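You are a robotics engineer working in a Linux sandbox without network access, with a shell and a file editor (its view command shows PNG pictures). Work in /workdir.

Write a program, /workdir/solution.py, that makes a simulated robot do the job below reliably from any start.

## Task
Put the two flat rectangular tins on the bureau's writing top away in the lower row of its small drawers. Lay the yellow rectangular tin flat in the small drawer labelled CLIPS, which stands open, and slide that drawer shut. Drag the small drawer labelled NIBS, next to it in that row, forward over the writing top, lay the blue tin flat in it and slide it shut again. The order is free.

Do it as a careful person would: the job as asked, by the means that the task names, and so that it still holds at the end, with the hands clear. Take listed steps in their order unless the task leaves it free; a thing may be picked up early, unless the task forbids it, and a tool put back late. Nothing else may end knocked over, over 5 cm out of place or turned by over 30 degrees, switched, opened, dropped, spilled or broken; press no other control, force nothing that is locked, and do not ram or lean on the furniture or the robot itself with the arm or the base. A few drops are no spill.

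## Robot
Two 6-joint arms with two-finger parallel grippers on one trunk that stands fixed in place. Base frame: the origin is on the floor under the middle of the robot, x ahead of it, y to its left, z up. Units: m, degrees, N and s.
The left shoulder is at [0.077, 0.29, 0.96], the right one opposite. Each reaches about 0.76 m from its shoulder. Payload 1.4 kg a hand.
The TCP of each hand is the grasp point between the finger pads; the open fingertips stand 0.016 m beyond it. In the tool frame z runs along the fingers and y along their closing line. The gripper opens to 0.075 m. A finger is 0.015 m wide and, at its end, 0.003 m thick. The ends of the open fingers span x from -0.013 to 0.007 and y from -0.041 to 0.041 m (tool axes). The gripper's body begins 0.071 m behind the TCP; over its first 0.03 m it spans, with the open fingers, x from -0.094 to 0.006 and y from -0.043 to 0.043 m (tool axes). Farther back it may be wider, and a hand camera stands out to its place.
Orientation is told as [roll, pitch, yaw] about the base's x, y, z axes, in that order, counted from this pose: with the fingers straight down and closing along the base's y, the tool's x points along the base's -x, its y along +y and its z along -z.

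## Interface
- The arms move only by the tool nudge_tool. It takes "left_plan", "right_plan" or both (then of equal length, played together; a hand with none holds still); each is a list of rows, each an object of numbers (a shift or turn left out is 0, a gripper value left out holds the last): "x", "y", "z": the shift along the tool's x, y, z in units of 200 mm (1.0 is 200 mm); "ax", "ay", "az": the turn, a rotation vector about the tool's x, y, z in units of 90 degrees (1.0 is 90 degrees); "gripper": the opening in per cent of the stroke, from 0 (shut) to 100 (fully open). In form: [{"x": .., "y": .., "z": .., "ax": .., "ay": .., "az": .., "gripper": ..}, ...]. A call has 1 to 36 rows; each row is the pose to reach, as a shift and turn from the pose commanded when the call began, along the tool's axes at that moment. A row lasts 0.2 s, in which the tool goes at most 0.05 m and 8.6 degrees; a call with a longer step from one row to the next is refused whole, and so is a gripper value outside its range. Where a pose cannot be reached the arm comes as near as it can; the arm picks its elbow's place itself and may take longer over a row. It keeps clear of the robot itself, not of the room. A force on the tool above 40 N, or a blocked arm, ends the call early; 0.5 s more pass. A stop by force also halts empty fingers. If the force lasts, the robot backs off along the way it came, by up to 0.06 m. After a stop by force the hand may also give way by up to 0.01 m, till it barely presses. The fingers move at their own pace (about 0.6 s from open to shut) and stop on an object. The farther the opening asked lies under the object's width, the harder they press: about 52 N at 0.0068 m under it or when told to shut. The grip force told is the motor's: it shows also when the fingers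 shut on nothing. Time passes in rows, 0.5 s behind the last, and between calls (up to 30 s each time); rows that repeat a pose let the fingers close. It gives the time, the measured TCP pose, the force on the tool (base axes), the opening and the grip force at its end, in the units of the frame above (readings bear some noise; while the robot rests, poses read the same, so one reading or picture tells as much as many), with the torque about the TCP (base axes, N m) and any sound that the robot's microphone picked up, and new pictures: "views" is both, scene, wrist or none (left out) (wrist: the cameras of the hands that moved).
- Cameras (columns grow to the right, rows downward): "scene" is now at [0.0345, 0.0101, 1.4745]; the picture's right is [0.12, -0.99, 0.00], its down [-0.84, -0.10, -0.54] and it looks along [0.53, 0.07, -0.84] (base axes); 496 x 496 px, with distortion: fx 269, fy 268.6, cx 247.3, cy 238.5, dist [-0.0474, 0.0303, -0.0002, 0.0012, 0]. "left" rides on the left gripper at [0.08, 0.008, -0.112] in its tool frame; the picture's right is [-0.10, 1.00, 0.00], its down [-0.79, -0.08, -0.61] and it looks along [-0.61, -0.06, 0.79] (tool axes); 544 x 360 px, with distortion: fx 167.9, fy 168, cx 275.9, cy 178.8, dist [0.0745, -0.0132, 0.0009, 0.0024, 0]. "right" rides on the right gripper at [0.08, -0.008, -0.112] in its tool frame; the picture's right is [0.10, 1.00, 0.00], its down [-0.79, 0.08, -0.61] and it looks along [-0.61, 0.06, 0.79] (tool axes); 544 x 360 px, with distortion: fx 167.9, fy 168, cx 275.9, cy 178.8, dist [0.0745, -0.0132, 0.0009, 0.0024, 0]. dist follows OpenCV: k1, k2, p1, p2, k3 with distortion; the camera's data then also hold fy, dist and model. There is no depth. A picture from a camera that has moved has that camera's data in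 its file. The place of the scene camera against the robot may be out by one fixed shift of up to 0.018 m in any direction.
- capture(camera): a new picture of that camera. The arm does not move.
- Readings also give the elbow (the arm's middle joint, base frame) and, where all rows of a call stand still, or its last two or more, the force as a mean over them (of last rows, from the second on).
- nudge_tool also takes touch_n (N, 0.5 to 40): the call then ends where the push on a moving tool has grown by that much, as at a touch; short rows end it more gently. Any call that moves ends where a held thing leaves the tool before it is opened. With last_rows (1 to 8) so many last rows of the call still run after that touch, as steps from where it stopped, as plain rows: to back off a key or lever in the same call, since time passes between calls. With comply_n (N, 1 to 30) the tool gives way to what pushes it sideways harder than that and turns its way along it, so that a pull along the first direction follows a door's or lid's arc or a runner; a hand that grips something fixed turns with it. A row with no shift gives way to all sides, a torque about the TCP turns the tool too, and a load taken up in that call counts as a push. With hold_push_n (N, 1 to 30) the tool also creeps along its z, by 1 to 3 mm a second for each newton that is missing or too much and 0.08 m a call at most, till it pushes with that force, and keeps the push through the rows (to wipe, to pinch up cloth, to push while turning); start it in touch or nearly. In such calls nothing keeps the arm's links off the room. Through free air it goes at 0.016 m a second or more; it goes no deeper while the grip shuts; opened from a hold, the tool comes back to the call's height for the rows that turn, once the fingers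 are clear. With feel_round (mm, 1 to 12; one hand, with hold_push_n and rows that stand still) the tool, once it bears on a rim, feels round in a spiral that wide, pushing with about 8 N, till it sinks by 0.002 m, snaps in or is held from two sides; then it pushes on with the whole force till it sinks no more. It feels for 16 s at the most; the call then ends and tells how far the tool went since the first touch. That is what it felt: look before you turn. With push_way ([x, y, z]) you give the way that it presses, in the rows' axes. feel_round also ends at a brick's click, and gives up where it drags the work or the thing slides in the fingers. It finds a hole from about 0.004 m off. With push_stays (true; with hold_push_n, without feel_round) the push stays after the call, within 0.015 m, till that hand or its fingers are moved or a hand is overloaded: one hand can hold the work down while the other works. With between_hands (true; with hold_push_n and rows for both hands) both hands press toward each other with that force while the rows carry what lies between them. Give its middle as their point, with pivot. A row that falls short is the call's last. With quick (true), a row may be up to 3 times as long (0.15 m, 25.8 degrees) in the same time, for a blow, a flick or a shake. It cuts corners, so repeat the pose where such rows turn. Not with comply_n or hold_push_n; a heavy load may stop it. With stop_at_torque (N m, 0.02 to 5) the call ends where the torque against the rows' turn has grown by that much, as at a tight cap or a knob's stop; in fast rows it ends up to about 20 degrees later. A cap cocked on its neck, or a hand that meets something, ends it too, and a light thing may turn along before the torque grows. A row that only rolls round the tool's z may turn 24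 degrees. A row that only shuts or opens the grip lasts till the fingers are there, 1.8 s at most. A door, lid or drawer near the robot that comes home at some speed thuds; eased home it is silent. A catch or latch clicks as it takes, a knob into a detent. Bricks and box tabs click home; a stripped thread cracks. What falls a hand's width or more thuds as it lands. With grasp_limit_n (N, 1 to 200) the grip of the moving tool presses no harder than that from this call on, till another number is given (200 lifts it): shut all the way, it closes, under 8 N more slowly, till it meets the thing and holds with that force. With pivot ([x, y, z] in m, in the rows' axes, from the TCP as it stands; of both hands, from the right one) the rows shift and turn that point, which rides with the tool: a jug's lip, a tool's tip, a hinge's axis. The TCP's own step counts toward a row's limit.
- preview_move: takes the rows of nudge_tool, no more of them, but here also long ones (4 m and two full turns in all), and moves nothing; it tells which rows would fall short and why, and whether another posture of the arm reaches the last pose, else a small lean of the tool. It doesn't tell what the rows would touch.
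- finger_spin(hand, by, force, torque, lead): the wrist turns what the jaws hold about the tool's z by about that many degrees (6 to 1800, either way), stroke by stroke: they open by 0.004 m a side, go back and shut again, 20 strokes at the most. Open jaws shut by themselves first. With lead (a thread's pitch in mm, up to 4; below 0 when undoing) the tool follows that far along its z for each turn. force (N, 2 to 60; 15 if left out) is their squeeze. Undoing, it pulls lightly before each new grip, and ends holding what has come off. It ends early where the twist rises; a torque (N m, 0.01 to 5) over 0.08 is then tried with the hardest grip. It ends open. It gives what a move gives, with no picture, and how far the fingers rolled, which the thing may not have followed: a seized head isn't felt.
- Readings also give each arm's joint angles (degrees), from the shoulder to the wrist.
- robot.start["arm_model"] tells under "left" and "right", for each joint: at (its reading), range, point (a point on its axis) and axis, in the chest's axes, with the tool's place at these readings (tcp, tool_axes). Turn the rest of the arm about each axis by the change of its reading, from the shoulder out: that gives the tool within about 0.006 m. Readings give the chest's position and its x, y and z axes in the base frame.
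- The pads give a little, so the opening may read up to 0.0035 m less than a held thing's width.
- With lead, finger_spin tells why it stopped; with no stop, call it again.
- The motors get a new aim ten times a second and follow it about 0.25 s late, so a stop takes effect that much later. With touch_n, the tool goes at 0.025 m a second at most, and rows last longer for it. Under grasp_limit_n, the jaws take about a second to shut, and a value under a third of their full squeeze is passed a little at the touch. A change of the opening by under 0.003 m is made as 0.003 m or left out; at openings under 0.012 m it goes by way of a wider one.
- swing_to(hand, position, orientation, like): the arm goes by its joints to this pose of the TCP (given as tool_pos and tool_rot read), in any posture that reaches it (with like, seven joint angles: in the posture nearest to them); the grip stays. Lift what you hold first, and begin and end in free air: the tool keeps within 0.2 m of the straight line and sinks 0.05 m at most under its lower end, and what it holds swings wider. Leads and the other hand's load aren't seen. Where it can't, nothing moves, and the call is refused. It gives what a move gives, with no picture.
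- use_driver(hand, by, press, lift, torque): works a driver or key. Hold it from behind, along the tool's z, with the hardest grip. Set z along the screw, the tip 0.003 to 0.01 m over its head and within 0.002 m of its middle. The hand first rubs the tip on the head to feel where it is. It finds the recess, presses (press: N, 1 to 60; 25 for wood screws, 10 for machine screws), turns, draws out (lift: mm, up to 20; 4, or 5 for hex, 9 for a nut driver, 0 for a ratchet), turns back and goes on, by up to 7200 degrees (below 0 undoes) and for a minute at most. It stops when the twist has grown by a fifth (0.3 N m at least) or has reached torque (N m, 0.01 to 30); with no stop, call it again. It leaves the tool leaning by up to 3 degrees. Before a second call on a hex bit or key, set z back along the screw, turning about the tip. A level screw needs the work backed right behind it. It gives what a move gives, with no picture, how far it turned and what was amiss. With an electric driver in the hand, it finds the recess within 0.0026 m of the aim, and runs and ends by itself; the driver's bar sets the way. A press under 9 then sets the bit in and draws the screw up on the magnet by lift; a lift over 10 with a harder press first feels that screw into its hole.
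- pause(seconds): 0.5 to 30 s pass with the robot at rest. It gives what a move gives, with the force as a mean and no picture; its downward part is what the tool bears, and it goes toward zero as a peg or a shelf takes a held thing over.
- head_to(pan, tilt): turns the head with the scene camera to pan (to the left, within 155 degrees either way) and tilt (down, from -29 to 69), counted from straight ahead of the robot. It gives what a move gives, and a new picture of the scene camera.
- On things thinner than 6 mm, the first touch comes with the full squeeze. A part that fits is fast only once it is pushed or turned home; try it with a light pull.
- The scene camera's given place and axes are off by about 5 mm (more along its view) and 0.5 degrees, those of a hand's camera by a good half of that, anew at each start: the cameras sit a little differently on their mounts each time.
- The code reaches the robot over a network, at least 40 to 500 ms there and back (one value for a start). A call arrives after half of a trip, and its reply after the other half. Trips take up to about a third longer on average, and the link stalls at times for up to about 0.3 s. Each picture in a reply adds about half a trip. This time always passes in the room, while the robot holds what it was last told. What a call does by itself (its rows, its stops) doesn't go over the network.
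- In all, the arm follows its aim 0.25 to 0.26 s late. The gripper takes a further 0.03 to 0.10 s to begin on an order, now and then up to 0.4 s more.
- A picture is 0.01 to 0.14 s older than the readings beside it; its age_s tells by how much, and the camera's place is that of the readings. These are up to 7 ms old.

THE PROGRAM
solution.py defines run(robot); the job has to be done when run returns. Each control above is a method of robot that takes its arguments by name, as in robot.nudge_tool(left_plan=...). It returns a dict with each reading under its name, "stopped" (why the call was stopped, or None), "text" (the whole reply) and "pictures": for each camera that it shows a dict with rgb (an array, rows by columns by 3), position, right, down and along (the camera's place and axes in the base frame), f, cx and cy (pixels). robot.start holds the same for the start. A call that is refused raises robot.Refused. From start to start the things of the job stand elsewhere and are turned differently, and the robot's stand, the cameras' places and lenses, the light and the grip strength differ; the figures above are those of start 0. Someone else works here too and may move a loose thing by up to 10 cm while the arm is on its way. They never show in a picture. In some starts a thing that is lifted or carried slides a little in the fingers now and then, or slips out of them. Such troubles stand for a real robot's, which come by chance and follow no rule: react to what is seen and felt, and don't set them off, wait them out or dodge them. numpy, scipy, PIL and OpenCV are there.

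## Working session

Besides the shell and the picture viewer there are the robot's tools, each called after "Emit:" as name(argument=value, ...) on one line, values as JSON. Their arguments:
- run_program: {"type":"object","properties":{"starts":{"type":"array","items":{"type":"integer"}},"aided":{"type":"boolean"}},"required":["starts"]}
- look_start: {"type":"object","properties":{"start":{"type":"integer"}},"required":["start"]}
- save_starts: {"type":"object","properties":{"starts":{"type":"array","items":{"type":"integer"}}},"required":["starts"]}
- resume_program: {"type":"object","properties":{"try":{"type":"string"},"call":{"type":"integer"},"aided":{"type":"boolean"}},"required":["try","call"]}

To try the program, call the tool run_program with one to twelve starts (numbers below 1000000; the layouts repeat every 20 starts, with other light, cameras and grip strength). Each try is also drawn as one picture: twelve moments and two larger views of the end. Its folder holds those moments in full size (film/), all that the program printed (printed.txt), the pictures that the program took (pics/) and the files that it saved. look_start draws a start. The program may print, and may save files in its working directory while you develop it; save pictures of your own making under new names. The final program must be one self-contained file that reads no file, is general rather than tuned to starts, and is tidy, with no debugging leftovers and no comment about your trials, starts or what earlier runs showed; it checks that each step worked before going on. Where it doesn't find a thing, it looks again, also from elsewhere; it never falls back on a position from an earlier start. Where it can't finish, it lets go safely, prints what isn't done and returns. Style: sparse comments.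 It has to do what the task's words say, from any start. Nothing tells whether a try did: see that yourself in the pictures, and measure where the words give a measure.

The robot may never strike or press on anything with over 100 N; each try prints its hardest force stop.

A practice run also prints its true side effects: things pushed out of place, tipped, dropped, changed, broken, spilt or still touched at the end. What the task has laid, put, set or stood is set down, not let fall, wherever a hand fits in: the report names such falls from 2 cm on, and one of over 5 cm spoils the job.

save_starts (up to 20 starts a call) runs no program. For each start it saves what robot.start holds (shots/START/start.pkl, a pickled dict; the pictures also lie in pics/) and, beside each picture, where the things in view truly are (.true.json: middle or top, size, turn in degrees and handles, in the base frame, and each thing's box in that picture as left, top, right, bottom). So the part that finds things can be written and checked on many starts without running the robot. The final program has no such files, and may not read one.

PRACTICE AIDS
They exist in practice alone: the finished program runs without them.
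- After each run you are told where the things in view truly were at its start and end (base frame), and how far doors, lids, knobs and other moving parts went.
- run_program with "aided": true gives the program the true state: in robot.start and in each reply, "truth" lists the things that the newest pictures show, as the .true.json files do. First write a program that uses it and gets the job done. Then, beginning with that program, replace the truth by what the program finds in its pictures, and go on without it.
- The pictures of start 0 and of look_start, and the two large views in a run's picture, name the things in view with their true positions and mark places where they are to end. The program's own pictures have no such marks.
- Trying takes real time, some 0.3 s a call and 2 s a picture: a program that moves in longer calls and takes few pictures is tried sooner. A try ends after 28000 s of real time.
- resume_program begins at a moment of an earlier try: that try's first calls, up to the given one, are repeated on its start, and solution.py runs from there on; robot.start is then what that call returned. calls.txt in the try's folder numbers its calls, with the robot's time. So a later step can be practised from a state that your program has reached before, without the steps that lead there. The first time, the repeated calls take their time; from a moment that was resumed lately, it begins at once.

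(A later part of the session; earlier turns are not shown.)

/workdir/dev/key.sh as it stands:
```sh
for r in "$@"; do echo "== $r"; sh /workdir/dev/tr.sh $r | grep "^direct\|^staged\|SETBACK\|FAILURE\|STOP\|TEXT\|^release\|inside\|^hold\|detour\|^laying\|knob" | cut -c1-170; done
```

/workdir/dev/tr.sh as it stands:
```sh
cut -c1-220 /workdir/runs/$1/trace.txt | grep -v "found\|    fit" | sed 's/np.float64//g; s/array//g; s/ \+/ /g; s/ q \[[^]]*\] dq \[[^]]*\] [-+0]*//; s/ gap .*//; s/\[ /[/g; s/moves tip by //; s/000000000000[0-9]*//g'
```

Emit:
run_program(starts=[19,1,12])

```text
start 19: the program ran to its end; ended at 514 s after 242 calls; force stops 0; side effects: none; picture: runs/015_start19/film.png
truly, at the start (base frame, m): paper clip tin middle [0.694, -0.299, 0.782], turned -165.0 degrees; pigeon clips top [0.686, -0.44, 0.794], turned -90.0 degrees; clips drawer middle [0.686, -0.408, 0.812], slid to 0.112 (shut 0.0, open 0.112); nibs drawer middle [0.536, -0.52, 0.812], slid to 0.0 (shut 0.0, open 0.112); nib tin middle [0.594, -0.275, 0.782], turned -153.0 degrees; beeswax tin middle [0.27, -0.396, 0.787], turned 180.0 degrees; polishing block middle [0.332, -0.266, 0.792], turned -170.0 degrees; coins drawer middle [0.236, -0.52, 0.897], slid to 0.0 (shut 0.0, open 0.112); spare keys drawer middle [0.236, -0.52, 0.812], slid to 0.0 (shut 0.0, open 0.112); recipes drawer middle [0.386, -0.52, 0.897], slid to 0.0 (shut 0.0, open 0.112); sealing wax drawer middle [0.386, -0.52, 0.812], slid to 0.0 (shut 0.0, open 0.112); jams tin middle [0.392, -0.551, 1.051], turned 178.0 degrees; receipts drawer middle [0.536, -0.52, 0.897], slid to 0.0 (shut 0.0, open 0.112); right cookbook cupboard door middle [0.308, -0.454, 1.287], turned to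 0.0 degrees (shut 0.0, open 100.0); top bureau drawer middle [0.46, -0.357, 0.648], slid to 0.0 (shut 0.0, open 0.304); soups tin middle [0.528, -0.55, 1.051], turned -175.0 degrees
truly, at the end (base frame, m): clips drawer middle [0.686, -0.517, 0.812], slid to 0.0033 (shut 0.0, open 0.112); nibs drawer middle [0.536, -0.518, 0.812], slid to 0.0022 (shut 0.0, open 0.112); polishing block middle [0.332, -0.266, 0.792], turned -170.0 degrees; beeswax tin middle [0.27, -0.396, 0.787], turned 180.0 degrees; recipes drawer middle [0.386, -0.52, 0.897], slid to 0.0 (shut 0.0, open 0.112); jams tin middle [0.392, -0.551, 1.051], turned 178.0 degrees; coins drawer middle [0.236, -0.52, 0.897], slid to 0.0 (shut 0.0, open 0.112); sealing wax drawer middle [0.386, -0.52, 0.812], slid to 0.0 (shut 0.0, open 0.112); spare keys drawer middle [0.236, -0.52, 0.812], slid to 0.0 (shut 0.0, open 0.112); right cookbook cupboard door middle [0.308, -0.454, 1.287], turned to 0.0 degrees (shut 0.0, open 100.0); receipts drawer middle [0.536, -0.52, 0.897], slid to 0.0 (shut 0.0, open 0.112); mocha cup middle [0.341, -0.536, 1.307], turned 129.0 degrees; top bureau drawer middle [0.46, -0.357, 0.648], slid to 0.0 (shut 0.0, open 0.304); mocha cup middle [0.447, -0.54, 1.307], turned 130.0 degrees; cakes tin middle [0.654, -0.553, 1.051], turned 176.0 degrees; left cookbook cupboard door middle [0.612, -0.454, 1.287], turned to 0.0 degrees (shut 0.0, open 100.0)
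truly, parts that move: clips drawer slides from 0 (shut) to 112 (open) mm: 112 at the start, 3.3 to 112 on the way, 3.3 at the end; nibs drawer slides from 0 (shut) to 112 (open) mm: 0 at the start, 0 to 110.8 on the way, 2.2 at the end; coins drawer slides from 0 (shut) to 112 (open) mm: 0 at the start, 0 to 0 on the way, 0 at the end; spare keys drawer slides from 0 (shut) to 112 (open) mm: 0 at the start, 0 to 0 on the way, 0 at the end; recipes drawer slides from 0 (shut) to 112 (open) mm: 0 at the start, 0 to 0 on the way, 0 at the end; sealing wax drawer slides from 0 (shut) to 112 (open) mm: 0 at the start, 0 to 0 on the way, 0 at the end; receipts drawer slides from 0 (shut) to 112 (open) mm: 0 at the start, 0 to 0 on the way, 0 at the end; right cookbook cupboard door turns from 0 (shut) to 100 (open) degrees: 0 at the start, 0 to 0 on the way, 0 at the end
Trouble: the label of the CLIPS drawer is not seen
Trouble: the CLIPS drawer does not shut
Not done: the CLIPS drawer is not shut.

start 1: the program ran to its end; ended at 385 s after 190 calls; force stops 0; side effects: none; picture: runs/015_start1/film.png
truly, at the start (base frame, m): paper clip tin middle [0.404, -0.317, 0.782], turned 58.0 degrees; pigeon clips top [0.549, -0.498, 0.794], turned -45.0 degrees; clips drawer middle [0.526, -0.475, 0.812], slid to 0.112 (shut 0.0, open 0.112); nibs drawer middle [0.5, -0.66, 0.812], slid to 0.0 (shut 0.0, open 0.112); nib tin middle [0.307, -0.492, 0.782], turned -166.0 degrees; receipts drawer middle [0.5, -0.66, 0.897], slid to 0.0 (shut 0.0, open 0.112); polishing block middle [0.159, -0.642, 0.792], turned -125.0 degrees; cakes tin middle [0.606, -0.6, 1.051], turned -139.0 degrees; bills drawer middle [0.606, -0.554, 0.897], slid to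 0.0 (shut 0.0, open 0.112); recipes drawer middle [0.394, -0.766, 0.897], slid to 0.0 (shut 0.0, open 0.112); left cookbook cupboard door middle [0.506, -0.56, 1.287], turned to 0.0 degrees (shut 0.0, open 100.0); sealing wax drawer middle [0.394, -0.766, 0.812], slid to 0.0 (shut 0.0, open 0.112); beeswax tin middle [0.224, -0.761, 0.787], turned -135.0 degrees; top bureau drawer middle [0.33, -0.599, 0.648], slid to 0.0 (shut 0.0, open 0.304); bread tin middle [0.331, -0.874, 1.051], turned -148.0 degrees; mocha cup middle [0.526, -0.657, 1.307], turned 174.0 degrees
truly, at the end (base frame, m): paper clip tin middle [0.531, -0.481, 0.8], turned 45.0 degrees; clips drawer middle [0.526, -0.475, 0.812], slid to 0.112 (shut 0.0, open 0.112); nibs drawer middle [0.42, -0.581, 0.812], slid to 0.112 (shut 0.0, open 0.112); nib tin middle [0.43, -0.589, 0.8], turned 137.0 degrees; pigeon nibs top [0.443, -0.604, 0.794], turned -45.0 degrees; bills drawer middle [0.606, -0.554, 0.897], slid to 0.0 (shut 0.0, open 0.112); left cookbook cupboard door middle [0.506, -0.56, 1.287], turned to 0.0 degrees (shut 0.0, open 100.0); cakes tin middle [0.606, -0.6, 1.051], turned -139.0 degrees; receipts drawer middle [0.5, -0.66, 0.897], slid to 0.0 (shut 0.0, open 0.112); soups tin middle [0.515, -0.687, 1.051], turned -130.0 degrees
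truly, parts that move: clips drawer slides from 0 (shut) to 112 (open) mm: 112 at the start, 112 to 112 on the way, 112 at the end; nibs drawer slides from 0 (shut) to 112 (open) mm: 0 at the start, 0 to 112 on the way, 112 at the end; receipts drawer slides from 0 (shut) to 112 (open) mm: 0 at the start, 0 to 0 on the way, 0 at the end; bills drawer slides from 0 (shut) to 112 (open) mm: 0 at the start, 0 to 0 on the way, 0 at the end; recipes drawer slides from 0 (shut) to 112 (open) mm: 0 at the start, 0 to 0 on the way, 0 at the end; left cookbook cupboard door turns from 0 (shut) to 100 (open) degrees: 0 at the start, 0 to 0 on the way, 0 at the end; sealing wax drawer slides from 0 (shut) to 112 (open) mm: 0 at the start, 0 to 0 on the way, 0 at the end; top bureau drawer slides from 0 (shut) to 304 (open) mm: 0 at the start, 0 to 0 on the way, 0 at the end
Trouble: the yellow tin is not seen
Trouble: the blue tin is not seen
Trouble: the yellow tin is not seen
Trouble: the blue tin is not seen
Not done: the yellow tin is not seen lying in the CLIPS drawer.
Not done: the CLIPS drawer is not shut.
Not done: the blue tin is not seen lying in the NIBS drawer.
Not done: the NIBS drawer is not shut.

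start 12: the program ran to its end; ended at 808 s after 438 calls; force stops 0; side effects: none; picture: runs/015_start12/film.png
truly, at the start (base frame, m): paper clip tin middle [0.58, -0.002, 0.782], turned 44.0 degrees; clips drawer middle [0.708, -0.014, 0.812], slid to 0.112 (shut 0.0, open 0.112); nibs drawer middle [0.82, -0.164, 0.812], slid to 0.0 (shut 0.0, open 0.112); nib tin middle [0.515, -0.194, 0.782], turned 159.0 degrees; polishing block middle [0.566, -0.366, 0.792], turned -80.0 degrees; beeswax tin middle [0.696, -0.43, 0.787], turned -90.0 degrees; top bureau drawer middle [0.657, -0.24, 0.648], slid to 0.0 (shut 0.0, open 0.304)
truly, at the end (base frame, m): clips drawer middle [0.82, -0.014, 0.812], slid to 0.0005 (shut 0.0, open 0.112); nibs drawer middle [0.82, -0.164, 0.812], slid to -0.0 (shut 0.0, open 0.112); polishing block middle [0.566, -0.366, 0.792], turned -80.0 degrees; label pad middle [0.65, 0.4, 0.807], turned 0.0 degrees
truly, parts that move: clips drawer slides from 0 (shut) to 112 (open) mm: 112 at the start, 0.5 to 112 on the way, 0.5 at the end; nibs drawer slides from 0 (shut) to 112 (open) mm: 0 at the start, 0 to 112 on the way, -0 at the end; top bureau drawer slides from 0 (shut) to 304 (open) mm: 0 at the start, 0 to 0 on the way, 0 at the end; bills drawer slides from 0 (shut) to 112 (open) mm: 0 at the start, 0 to 0 on the way, 0 at the end; receipts drawer slides from 0 (shut) to 112 (open) mm: 0 at the start, 0 to 0 on the way, 0 at the end; recipes drawer slides from 0 (shut) to 112 (open) mm: 0 at the start, 0 to 0 on the way, 0 at the end; sealing wax drawer slides from 0 (shut) to 112 (open) mm: 0 at the start, 0 to 0 on the way, 0 at the end; left cookbook cupboard door turns from 0 (shut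) to 100 (open) degrees: 0 at the start, 0 to 0 on the way, 0 at the end
Trouble: the label of the NIBS drawer is not seen
```

```bash
cd /workdir; sh dev/key.sh 015_start19 015_start1 015_start12 | cut -c1-130 | uniq -c | sed 's/^ *1 //'
```

```text
== 015_start19
direct yellow inf None None False
staged inf None None False
hold [(([-0. , 0. , 7.5, 15.6, 25.8]), 17.4, 'right')]
hold [(([27.9, 7.4, -3.2]), 6.6, 'right')]
direct yellow inf None None True
staged 18.9 right (1, (35.0), (-0.005)) (([-170., -35.]), -30)
hold [(([27.7, 7.4, -3.1]), 6.7, 'right')]
direct yellow 18.9 right (2, (20.0), (0.013)) False
staged 18.9 right (2, (5.0), (-0.007)) (([-170., -35.]), -30)
 knob 0.0213
direct yellow 18.9 right (2, (20.0), (0.013)) False
staged 18.9 right (2, (5.0), (-0.007)) (([-170., -35.]), -30)
laying [-40. 153.5 837.3] 19.0
release [0.4 0.5 2.6] [-47.3 156. 822.6]
 inside [-33.2 161. 801. ]
hold [(([-0.2, 0. , 14.8, 23.3, -70.5]), 16.1, 'right')]
hold [(([-0.1, 0. , 12.8, 21.4, -58. ]), 17.6, 'right')]
hold [(([-0.1, 0. , 15.9, 23.6, -59.9]), 16.3, 'right')]
hold [(([-0.1, 0. , 13.2, 21.5, -61.7]), 16.6, 'right')]
FAILURE the label of the CLIPS drawer is not seen
hold [(([-2.9, 4.3, -3.3]), 6.6, 'right')]
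direct blue 1.1 right (0, (40.0), (0.013)) False
 knob 0.0216
direct blue 1.1 right (0, (40.0), (0.013)) False
laying [-35.4 3.1 812.1] 2.0
release [0.8 0.3 0.6] [-41.6 3.5 803.6]
 inside [-45.7 6.3 801. ]
hold [(([0. , 0. , 7.4, 13.4, -74.4]), 15.8, 'right')]
hold [(([-0.1, -0.1, 9.9, 26.1, -89.9]), 14.5, 'right')]
hold [(([0. , 0. , 24.5, 23.8, 78. ]), 16.1, 'right')]
hold [(([0. , 0.1, 31.2, 27.4, 91.4]), 13.0, 'right')]
hold [(([-0.1, -0. , 1.5, 23.2, -40.6]), 15.3, 'right')]
FAILURE the CLIPS drawer does not shut
== 015_start1
direct yellow 1.1 right (0, (40.0), (0.013)) False
laying [-37.3 148.7 815. ] 1.2
release [-0.8 0.2 0.1] [-48.1 148.9 802.4]
      8  inside None
FAILURE the yellow tin is not seen
hold [(([6.9, 3.9, 12.3]), 6.3, 'right')]
direct blue 1.1 right (0, (40.0), (0.013)) True
staged 5.5 right (0, (5.0), (-0.007)) (([-200., -60.]), -30)
hold [(([6.2, 4.2, 6.6]), 6.0, 'right')]
direct blue 1.1 right (0, (40.0), (0.013)) False
 knob 0.0213
direct blue 1.1 right (0, (40.0), (0.013)) False
 STOP stopped in row 8 (right hand): the held thing left the tool; the commanded pose is now the measured one
SETBACK the tin slipped out of the fingers
direct blue 1.1 right (0, (40.0), (0.013)) False
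SETBACK the tin lies elsewhere now
direct blue 9.9 right (1, (25.0), (0.005)) False
laying [-37.8 1.2 821.2] 7.0
release [-0.3 0. 0.1] [-38.8 1. 808. ]
      8  inside None
FAILURE the blue tin is not seen
      4  inside None
FAILURE the yellow tin is not seen
      4  inside None
FAILURE the blue tin is not seen
== 015_start12
direct yellow inf None None False
staged 36.3 left (0, (30.0), (-0.007)) (([-230., 165.]), -45)
direct yellow 36.3 left (0, (25.0), (0.013)) False
staged 35.9 left (0, (35.0), (-0.015)) (([-230., 65.]), -15)
laying [-51.6 190. 840.7] inf
SETBACK the tin cannot be brought down in the drawer
direct yellow 36.3 left (0, (25.0), (0.013)) False
staged 35.9 left (0, (35.0), (-0.015)) (([-230., 65.]), -15)
laying [-63.2 175.1 833.1] inf
SETBACK the tin cannot be brought down in the drawer
direct yellow 36.3 left (0, (25.0), (0.013)) False
staged 35.9 left (0, (35.0), (-0.015)) (([-230., 65.]), -15)
laying [-83.6 190. 831.9] inf
SETBACK the tin cannot be brought down in the drawer
direct yellow 36.3 left (0, (25.0), (0.013)) False
staged 35.9 left (0, (35.0), (-0.015)) (([-230., 65.]), -15)
laying [-63.1 185.7 836.5] inf
SETBACK the tin cannot be brought down in the drawer
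direct yellow 36.3 left (0, (25.0), (0.013)) False
staged 35.9 left (0, (35.0), (-0.015)) (([-230., 65.]), -15)
laying [-52.6 190. 834.7] inf
SETBACK the tin cannot be brought down in the drawer
direct yellow 36.3 left (0, (25.0), (0.013)) False
staged 34.3 left (0, (45.0), (-0.007)) (([-245., 65.]), -90)
laying [-63.3 176.4 836. ] inf
SETBACK the tin cannot be brought down in the drawer
direct yellow 36.3 left (0, (25.0), (0.013)) False
staged 34.3 left (0, (45.0), (-0.007)) (([-245., 65.]), -90)
laying [-63. 179.9 834.5] inf
SETBACK the tin cannot be brought down in the drawer
direct yellow 36.3 left (0, (25.0), (0.013)) False
staged 34.3 left (0, (45.0), (-0.007)) (([-245., 65.]), -90)
laying [-52. 173.2 857.5] 38.7
release [-0.9 -1.2 1.3] [-56.4 171. 841. ]
 inside [-30. 146. 801.]
hold [(([0.1, 0. , 21.6, -2.6, -87.5]), 16.2, 'left'), (([-0. , 0. , 21.5, 1.8, 73.6]), 15.7, 'right')]
 TEXT ['heard: thud']
hold [(([66.7, -8.8, 18.6]), 4.0, 'right')]
direct blue 15.3 right (2, (25.0), (0.013)) True
staged 15.3 right (2, (20.0), (0.002999999999999999)) (([-230., 115.]), -135)
 STOP stopped in row 8 (right hand): the held thing left the tool; the commanded pose is now the measured one
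SETBACK the tin slipped out of the fingers
hold [(([66.8, -8.8, 16.7]), 4.0, 'right')]
direct blue 15.3 right (0, (25.0), (0.013)) True
staged 15.3 right (0, (20.0), (0.002999999999999999)) (([-245., 115.]), 90)
hold [(([45.8, -0.9, 12.1]), 4.7, 'right')]
direct blue 15.3 right (0, (25.0), (0.013)) False
 knob 0.0212
FAILURE the label of the NIBS drawer is not seen
direct blue 22.4 right (0, (20.0), (0.013)) False
staged 15.3 right (0, (15.0), (-0.007)) (([-245., 90.]), 90)
SETBACK the tin lies elsewhere now
direct blue 29.3 right (2, (40.0), (0.002999999999999999)) False
staged 15.3 right (2, (40.0), (-0.007)) (([-230., 65.]), -90)
SETBACK the tin lies elsewhere now
direct blue 23.1 right (2, (30.0), (0.013)) False
staged 15.3 right (2, (25.0), (-0.007)) (([-215., 65.]), -120)
SETBACK the tin lies elsewhere now
direct blue 23.1 right (2, (30.0), (0.013)) False
staged 15.3 right (2, (25.0), (-0.007)) (([-230., 65.]), -90)
SETBACK the tin lies elsewhere now
direct blue 29.9 right (1, (25.0), (0.005)) False
staged 15.3 right (1, (25.0), (-0.005)) (([-230., 65.]), -90)
SETBACK the tin lies elsewhere now
direct blue 25.0 right (2, (35.0), (0.013)) False
staged 15.3 right (2, (35.0), (-0.007)) (([-230., 65.]), -90)
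direct blue 22.4 right (2, (20.0), (0.013)) False
staged 15.3 right (2, (15.0), (-0.007)) (([-230., 65.]), -90)
direct blue 22.4 right (2, (20.0), (0.013)) False
 STOP stopped in row 8 (right hand): the held thing left the tool; the commanded pose is now the measured one
SETBACK the tin slipped out of the fingers
direct blue 19.3 right (0, (15.0), (0.013)) False
laying [-39.4 -14. 839.3] 18.1
 STOP stopped in row 4 (right hand): the arm was blocked; the commanded pose is now the measured one
SETBACK stopped in row 4 (right hand): the arm was blocked; the commanded pose is now the measured one
hold [(([14.6, 5.2, 8.3]), 10.6, 'right')]
direct blue 25.0 right (0, (35.0), (0.013)) False
 knob 0.0197
hold [(([-70.7, -3.8, -13.7]), 4.1, 'left'), (([-5. , 5.9, -3.4]), 10.6, 'right')]
direct blue 25.0 right (0, (35.0), (0.013)) False
 knob 0.0211
direct blue 25.0 right (0, (35.0), (0.013)) False
SETBACK the tin lies elsewhere now
direct blue 22.4 right (0, (20.0), (0.013)) False
laying [-40.7 -18.8 841.8] 25.1
laying [-42.8 -17.2 851.1] 26.9
release [1.1 -0.1 2.4] [-40.1 -15.7 830.3]
 inside None
 inside [-23.8 -5.3 801. ]
hold [(([-0. , 0. , 21.8, 0.1, 89.4]), 16.4, 'right')]
 TEXT ['heard: thud']
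```

```bash
cd /workdir/dev; wc -l p*.py; cat p1_model.py
```

```text
  245 p1_model.py
  305 p2_see.py
  155 p3_arm.py
  260 p4_plan.py
  489 p5_job.py
 1454 total
"""Puts the yellow tin away in the CLIPS drawer and the blue tin in the NIBS drawer of the bureau.

The bureau's frame has its origin on the floor under the middle of the shut NIBS front,
x into the bureau, y to the left, z up. Lengths are in metres, angles in degrees.
"""
from contextlib import suppress

import cv2
import numpy as np
from scipy.spatial.transform import Rotation

TOP = 0.775
TOP_X, TOP_Y = (-0.285, 0.0), (-0.395, 0.243)
DRAWER_OF = {"yellow": "CLIPS", "blue": "NIBS"}
COLUMN = {"CLIPS": 0.15, "NIBS": 0.0}
TRAVEL = 0.112
FLOOR = 0.794
RIM = 0.8645
KNOB_Z = 0.806
LABEL_HALF = (0.0465, 0.0099)
LABEL_Z = (0.8397, 0.9247)
TIN_HALF = np.array([0.030, 0.022, 0.007])

FULL_GAP = 0.075
FINGERS_DOWN = np.diag([-1.0, 1.0, -1.0])
UPPER_ARM, FOREARM, WRIST, ELBOW_STRAIGHT = 0.264, 0.2522, 0.074, 13.76
WRIST_IN_TOOL = np.array([-0.044, 0.0, -0.1663])
JOINT_LOW = np.array([-140.0, -80.0, 27.0, -84.0, 10.0, -113.0])
JOINT_HIGH = np.array([140.0, 110.0, 168.0, 84.0, 170.0, 113.0])
SAG = np.array([0, -0.05, -0.15, 0, 0, 0])
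UP = np.array([0.0, 0.0, 1.0])
PARKED = np.array([0.0, -45, 140, 25, 90, 0])

FAR_END = (0.013, 0.005)
MOST_SINK = 0.038
HOVER = 0.04
RELEASE = 0.01
KNOB_GAP = 0.042


from tracing import trace  # BUILD-DROP
class Failure(Exception):
    """A step could not be done."""


class Setback(Failure):
    """A step went wrong in a way that a fresh look and another try may mend."""


# ---------------------------------------------------------------- geometry

def turn(axis, angle):
    a = np.radians(np.asarray(angle, float))
    i, j = [(1, 2), (2, 0), (0, 1)][axis]
    R = np.zeros(a.shape + (3, 3))
    R[..., axis, axis] = 1
    R[..., i, i] = R[..., j, j] = np.cos(a)
    R[..., j, i] = np.sin(a)
    R[..., i, j] = -np.sin(a)
    return R


def pose(position, R):
    position = np.asarray(position, float)
    T = np.zeros(np.broadcast_shapes(position.shape[:-1], R.shape[:-2]) + (4, 4))
    T[..., :3, :3], T[..., :3, 3], T[..., 3, 3] = R, position, 1
    return T


def inverse(T):
    R = np.swapaxes(T[..., :3, :3], -1, -2)
    return pose(-(R @ T[..., :3, 3:])[..., 0], R)


def apply(T, points):
    return points @ np.swapaxes(T[..., :3, :3], -1, -2) + T[..., None, :3, 3]


def shifted(T, shift):
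    return pose(T[..., :3, 3] + shift, T[..., :3, :3])


def nudged(T, change):
    """Shifted by the first three numbers and leaned forward by the fourth."""
    return pose(T[..., :3, 3] + change[..., :3], T[..., :3, :3] @ turn(1, -change[..., 3]))


def from_twist(v):
    return pose(v[..., :3], Rotation.from_rotvec(v[..., 3:], degrees=True).as_matrix())


def to_twist(T):
    return np.concatenate([T[..., :3, 3], Rotation.from_matrix(T[..., :3, :3]).as_rotvec(degrees=True)], -1)


def heading(T):
    return np.degrees(np.arctan2(T[..., 1, 0], T[..., 0, 0]))


def tool_pose(position, tilt, yaw, roll=0.0):
    """Fingers leaning from straight down toward the direction yaw."""
    return pose(position, turn(2, yaw) @ turn(1, -np.asarray(tilt)) @ FINGERS_DOWN @ turn(2, roll))


def line(A, B, count):
    s = np.linspace(0, 1, count + 1)[1:, None]
    return A @ from_twist(to_twist(inverse(A) @ B) * s)


def travel(A, B):
    """The size of a move in metres; a turn of 5 degrees counts like 0.02 m."""
    twist = to_twist(inverse(A) @ B)
    return np.maximum(np.linalg.norm(twist[..., :3], axis=-1), 0.004 * np.linalg.norm(twist[..., 3:], axis=-1))


def resample(rows, at):
    first = np.minimum(at.astype(int), rows.shape[-2] - 2)
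    return rows[..., first, :] + (rows[..., first + 1, :] - rows[..., first, :]) * (at - first)[:, None]


def grid(*axes):
    return [a.ravel() for a in np.meshgrid(*axes, indexing="ij")]


# ---------------------------------------------------------------- the arm's model

def shoulder(side):
    return np.array([0.06, 0.3 * side, 0.96])


def links(side, q):
    """The tool's pose, and the middles of the shoulder, elbow, wrist, roll joint and wrist motor."""
    j1, j2, j3, j4, j5, j6 = np.moveaxis(q, -1, 0)
    plane = turn(2, -side * j1)
    start = shoulder(side) + 0.02 * plane[..., 0]
    elbow = start + UPPER_ARM * (plane @ turn(1, j2))[..., 2]
    wrist = elbow + FOREARM * (plane @ turn(1, j2 + j3 - ELBOW_STRAIGHT))[..., 2]
    last = plane @ turn(1, j2 + j3 + j4)
    centre = wrist + WRIST * last[..., 2]
    R = last @ turn(0, side * (90 - j5)) @ turn(2, -side * j6)
    joints = np.stack([start, elbow, wrist, centre, centre - 0.06 * last[..., 0]], -2)
    return pose(centre - R @ WRIST_IN_TOOL, R), joints


def forward(side, q):
    return links(side, q)[0]


def solve(side, T):
    """Joint angles with the elbow up; beyond its reach the elbow is straight."""
    R = T[..., :3, :3]
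    centre = T[..., :3, 3] + R @ WRIST_IN_TOOL - shoulder(side)
    azimuth = np.degrees(np.arctan2(centre[..., 1], centre[..., 0]))
    local = turn(2, -azimuth) @ R
    pitch = np.arctan2(local[..., 0, 2], local[..., 2, 2]) % (2 * np.pi)
    out = np.hypot(centre[..., 0], centre[..., 1]) - 0.02 - WRIST * np.sin(pitch)
    up = centre[..., 2] - WRIST * np.cos(pitch)
    bend = np.arccos(np.clip((out ** 2 + up ** 2 - UPPER_ARM ** 2 - FOREARM ** 2) / (2 * UPPER_ARM * FOREARM), -1, 1))
    j2 = np.degrees(np.arctan2(out, up) - np.arctan2(FOREARM * np.sin(bend), UPPER_ARM + FOREARM * np.cos(bend)))
    j3 = np.degrees(bend) + ELBOW_STRAIGHT
    rest = turn(1, -np.degrees(pitch)) @ local
    j5 = 90 + side * np.degrees(np.arcsin(np.clip(rest[..., 1, 2], -1, 1)))
    j6 = side * np.degrees(np.arctan2(rest[..., 0, 1], rest[..., 0, 0]))
    return np.stack([-side * azimuth, j2, j3, np.degrees(pitch) - j2 - j3, j5, j6], -1)


def joint_room(q):
    return np.minimum(q - JOINT_LOW, JOINT_HIGH - q).min(-1)


def finger_section(z):
    """The back edge's x and the thickness of a finger at the tool's z; its straight edge is at x = 0.007."""
    back = np.interp(-z, [-0.016, 0.007, 0.027, 0.04, 0.049, 0.055], [-0.006, -0.024, -0.043, -0.058, -0.077, -0.094])
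    return back, np.interp(-z, [-0.013, 0.015, 0.045, 0.055], [0.0016, 0.0069, 0.0197, 0.023])


def finger_points(gap):
    z = np.array([0.016, 0.008, 0, -0.008, -0.017, -0.026, -0.034, -0.041, -0.048, -0.055, -0.063, -0.07])
    back, thick = finger_section(z)
    return np.vstack([np.c_[0.007 + (back - 0.007) * across, side * (gap / 2 + thick * outer), z]
                      for side in (1, -1) for across in (0, 0.5, 1) for outer in (0, 1)])


def hand_balls():
    """Middles and radii of balls in the tool's frame that outline the hand's body and its camera."""
    balls = [(x, y, z, 0) for x, y, z in zip(*grid(np.linspace(0.006, -0.094, 6), np.linspace(-0.043, 0.043, 5), [-0.064]))]
    balls += [(x, y, -0.09, 0) for x, y in zip(*grid([0.006, -0.044, -0.094], [-0.043, 0.043]))]
    balls += [(-0.044, 0, z, 0.03) for z in (-0.115, -0.14, -0.165)] + [(-0.084, 0, -0.1, 0.013)]
    balls += [(x, 0, -0.117, 0.007) for x in np.arange(-0.005, 0.07, 0.013)]
    balls += [(0.085, y, -0.117, 0.017) for y in (-0.008, 0.008)]
    return np.array(balls)[:, :3], np.array(balls)[:, 3]


def arm_balls(joints):
    start, elbow, wrist, centre, motor = np.moveaxis(joints, -2, 0)
    places = [start + (elbow - start) * s for s in (0.35, 0.6, 0.8, 1)]
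    places += [elbow + (wrist - elbow) * s for s in (0.25, 0.5, 0.75, 1)]
    places += [centre, motor, motor + (wrist - centre) * 0.45]
    return np.stack(places, -2), np.array([0.04, 0.04, 0.05, 0.055, 0.05, 0.04, 0.04, 0.045, 0.035, 0.042, 0.042])


def tin_points():
    x, y, z = grid(np.linspace(-1, 1, 7), np.linspace(-1, 1, 5), [-1, 1])
    return np.c_[x, y, z][(abs(x) == 1) | (abs(y) == 1)] * TIN_HALF


def box_distance(points, boxes):
    """Signed distance of each point from the nearest box (x0, x1, y0, y1, z0, z1), up to 0.12."""
    x, y, z = (np.array(c, np.float32) for c in np.moveaxis(points, -1, 0))
    boxes = np.array(boxes, np.float32).reshape(-1, 6)
    low, high = np.array([(c.min(initial=9), c.max(initial=-9)) for c in (x, y, z)]).T
    best = np.full(x.shape, 0.12, np.float32)
    for x0, x1, y0, y1, z0, z1 in boxes[((boxes[:, ::2] < high + 0.12) & (boxes[:, 1::2] > low - 0.12)).all(1)]:
        a, b, c = np.maximum(x0 - x, x - x1), np.maximum(y0 - y, y - y1), np.maximum(z0 - z, z - z1)
        outside = np.sqrt(np.maximum(a, 0) ** 2 + np.maximum(b, 0) ** 2 + np.maximum(c, 0) ** 2)
        np.minimum(best, outside + np.minimum(np.maximum(a, np.maximum(b, c)), 0), out=best)
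    return best


ROBOT_BOXES = [(-0.06, 0.16, -0.4, 0.4, 0.86, 0.9), (-0.075, 0.005, -0.04, 0.04, 0.0, 1.6),
               (0.01, 0.11, 0.25, 0.35, 0.9, 0.99), (0.01, 0.11, -0.35, -0.25, 0.9, 0.99)]
DESK_BOX = (TOP_X[0], 0.2, TOP_Y[0], TOP_Y[1], 0.0, TOP)


def knob_box(y, z, slid=0.0):
    return (-slid - 0.026, -slid, y - 0.011, y + 0.011, z - 0.011, z + 0.011)


def drawer_boxes(name, slid):
    """Front, two sides and knob."""
    y, x = COLUMN[name], -slid
    return [(x, x + 0.018, y - 0.073, y + 0.073, 0.783, RIM),
            (x, x + 0.15, y - 0.07, y - 0.062, 0.785, 0.85), (x, x + 0.15, y + 0.062, y + 0.07, 0.785, 0.85),
            knob_box(y, KNOB_Z, slid)]


# The upper drawers, the other lower ones, the cupboard with its knobs, and the sideboard beside the bureau.
CABINET_BOXES = [(0, 0.2, -0.38, 0.23, RIM, 0.96), (0, 0.2, -0.38, -0.075, TOP, 0.87),
                 (-0.022, 0.2, -0.395, 0.243, 0.955, 1.8), (-0.054, 0, -0.13, -0.02, 1.04, 1.076),
                 (-0.26, 0.2, 0.35, 1.3, 0.0, 0.82), (0.0, 0.2, 0.35, 1.3, 0.8, 1.25), knob_box(-0.15, KNOB_Z)]
CABINET_BOXES += [knob_box(y, KNOB_Z + 0.085) for y in (0.15, 0, -0.15, -0.3)]
OTHER_THINGS_BOX = (TOP_X[0], 0, TOP_Y[0], -0.16, TOP, 0.81)
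HAND_BALLS, TIN_POINTS = hand_balls(), tin_points()
TOP_PROBES = [np.c_[tuple(grid(np.linspace(*x, 6), np.linspace(*y, 6), [TOP + 0.01]))]
              for x, y in (((-0.26, -0.14), (-0.08, 0.22)), ((-0.27, -0.01), (-0.2, 0.23)))]
```

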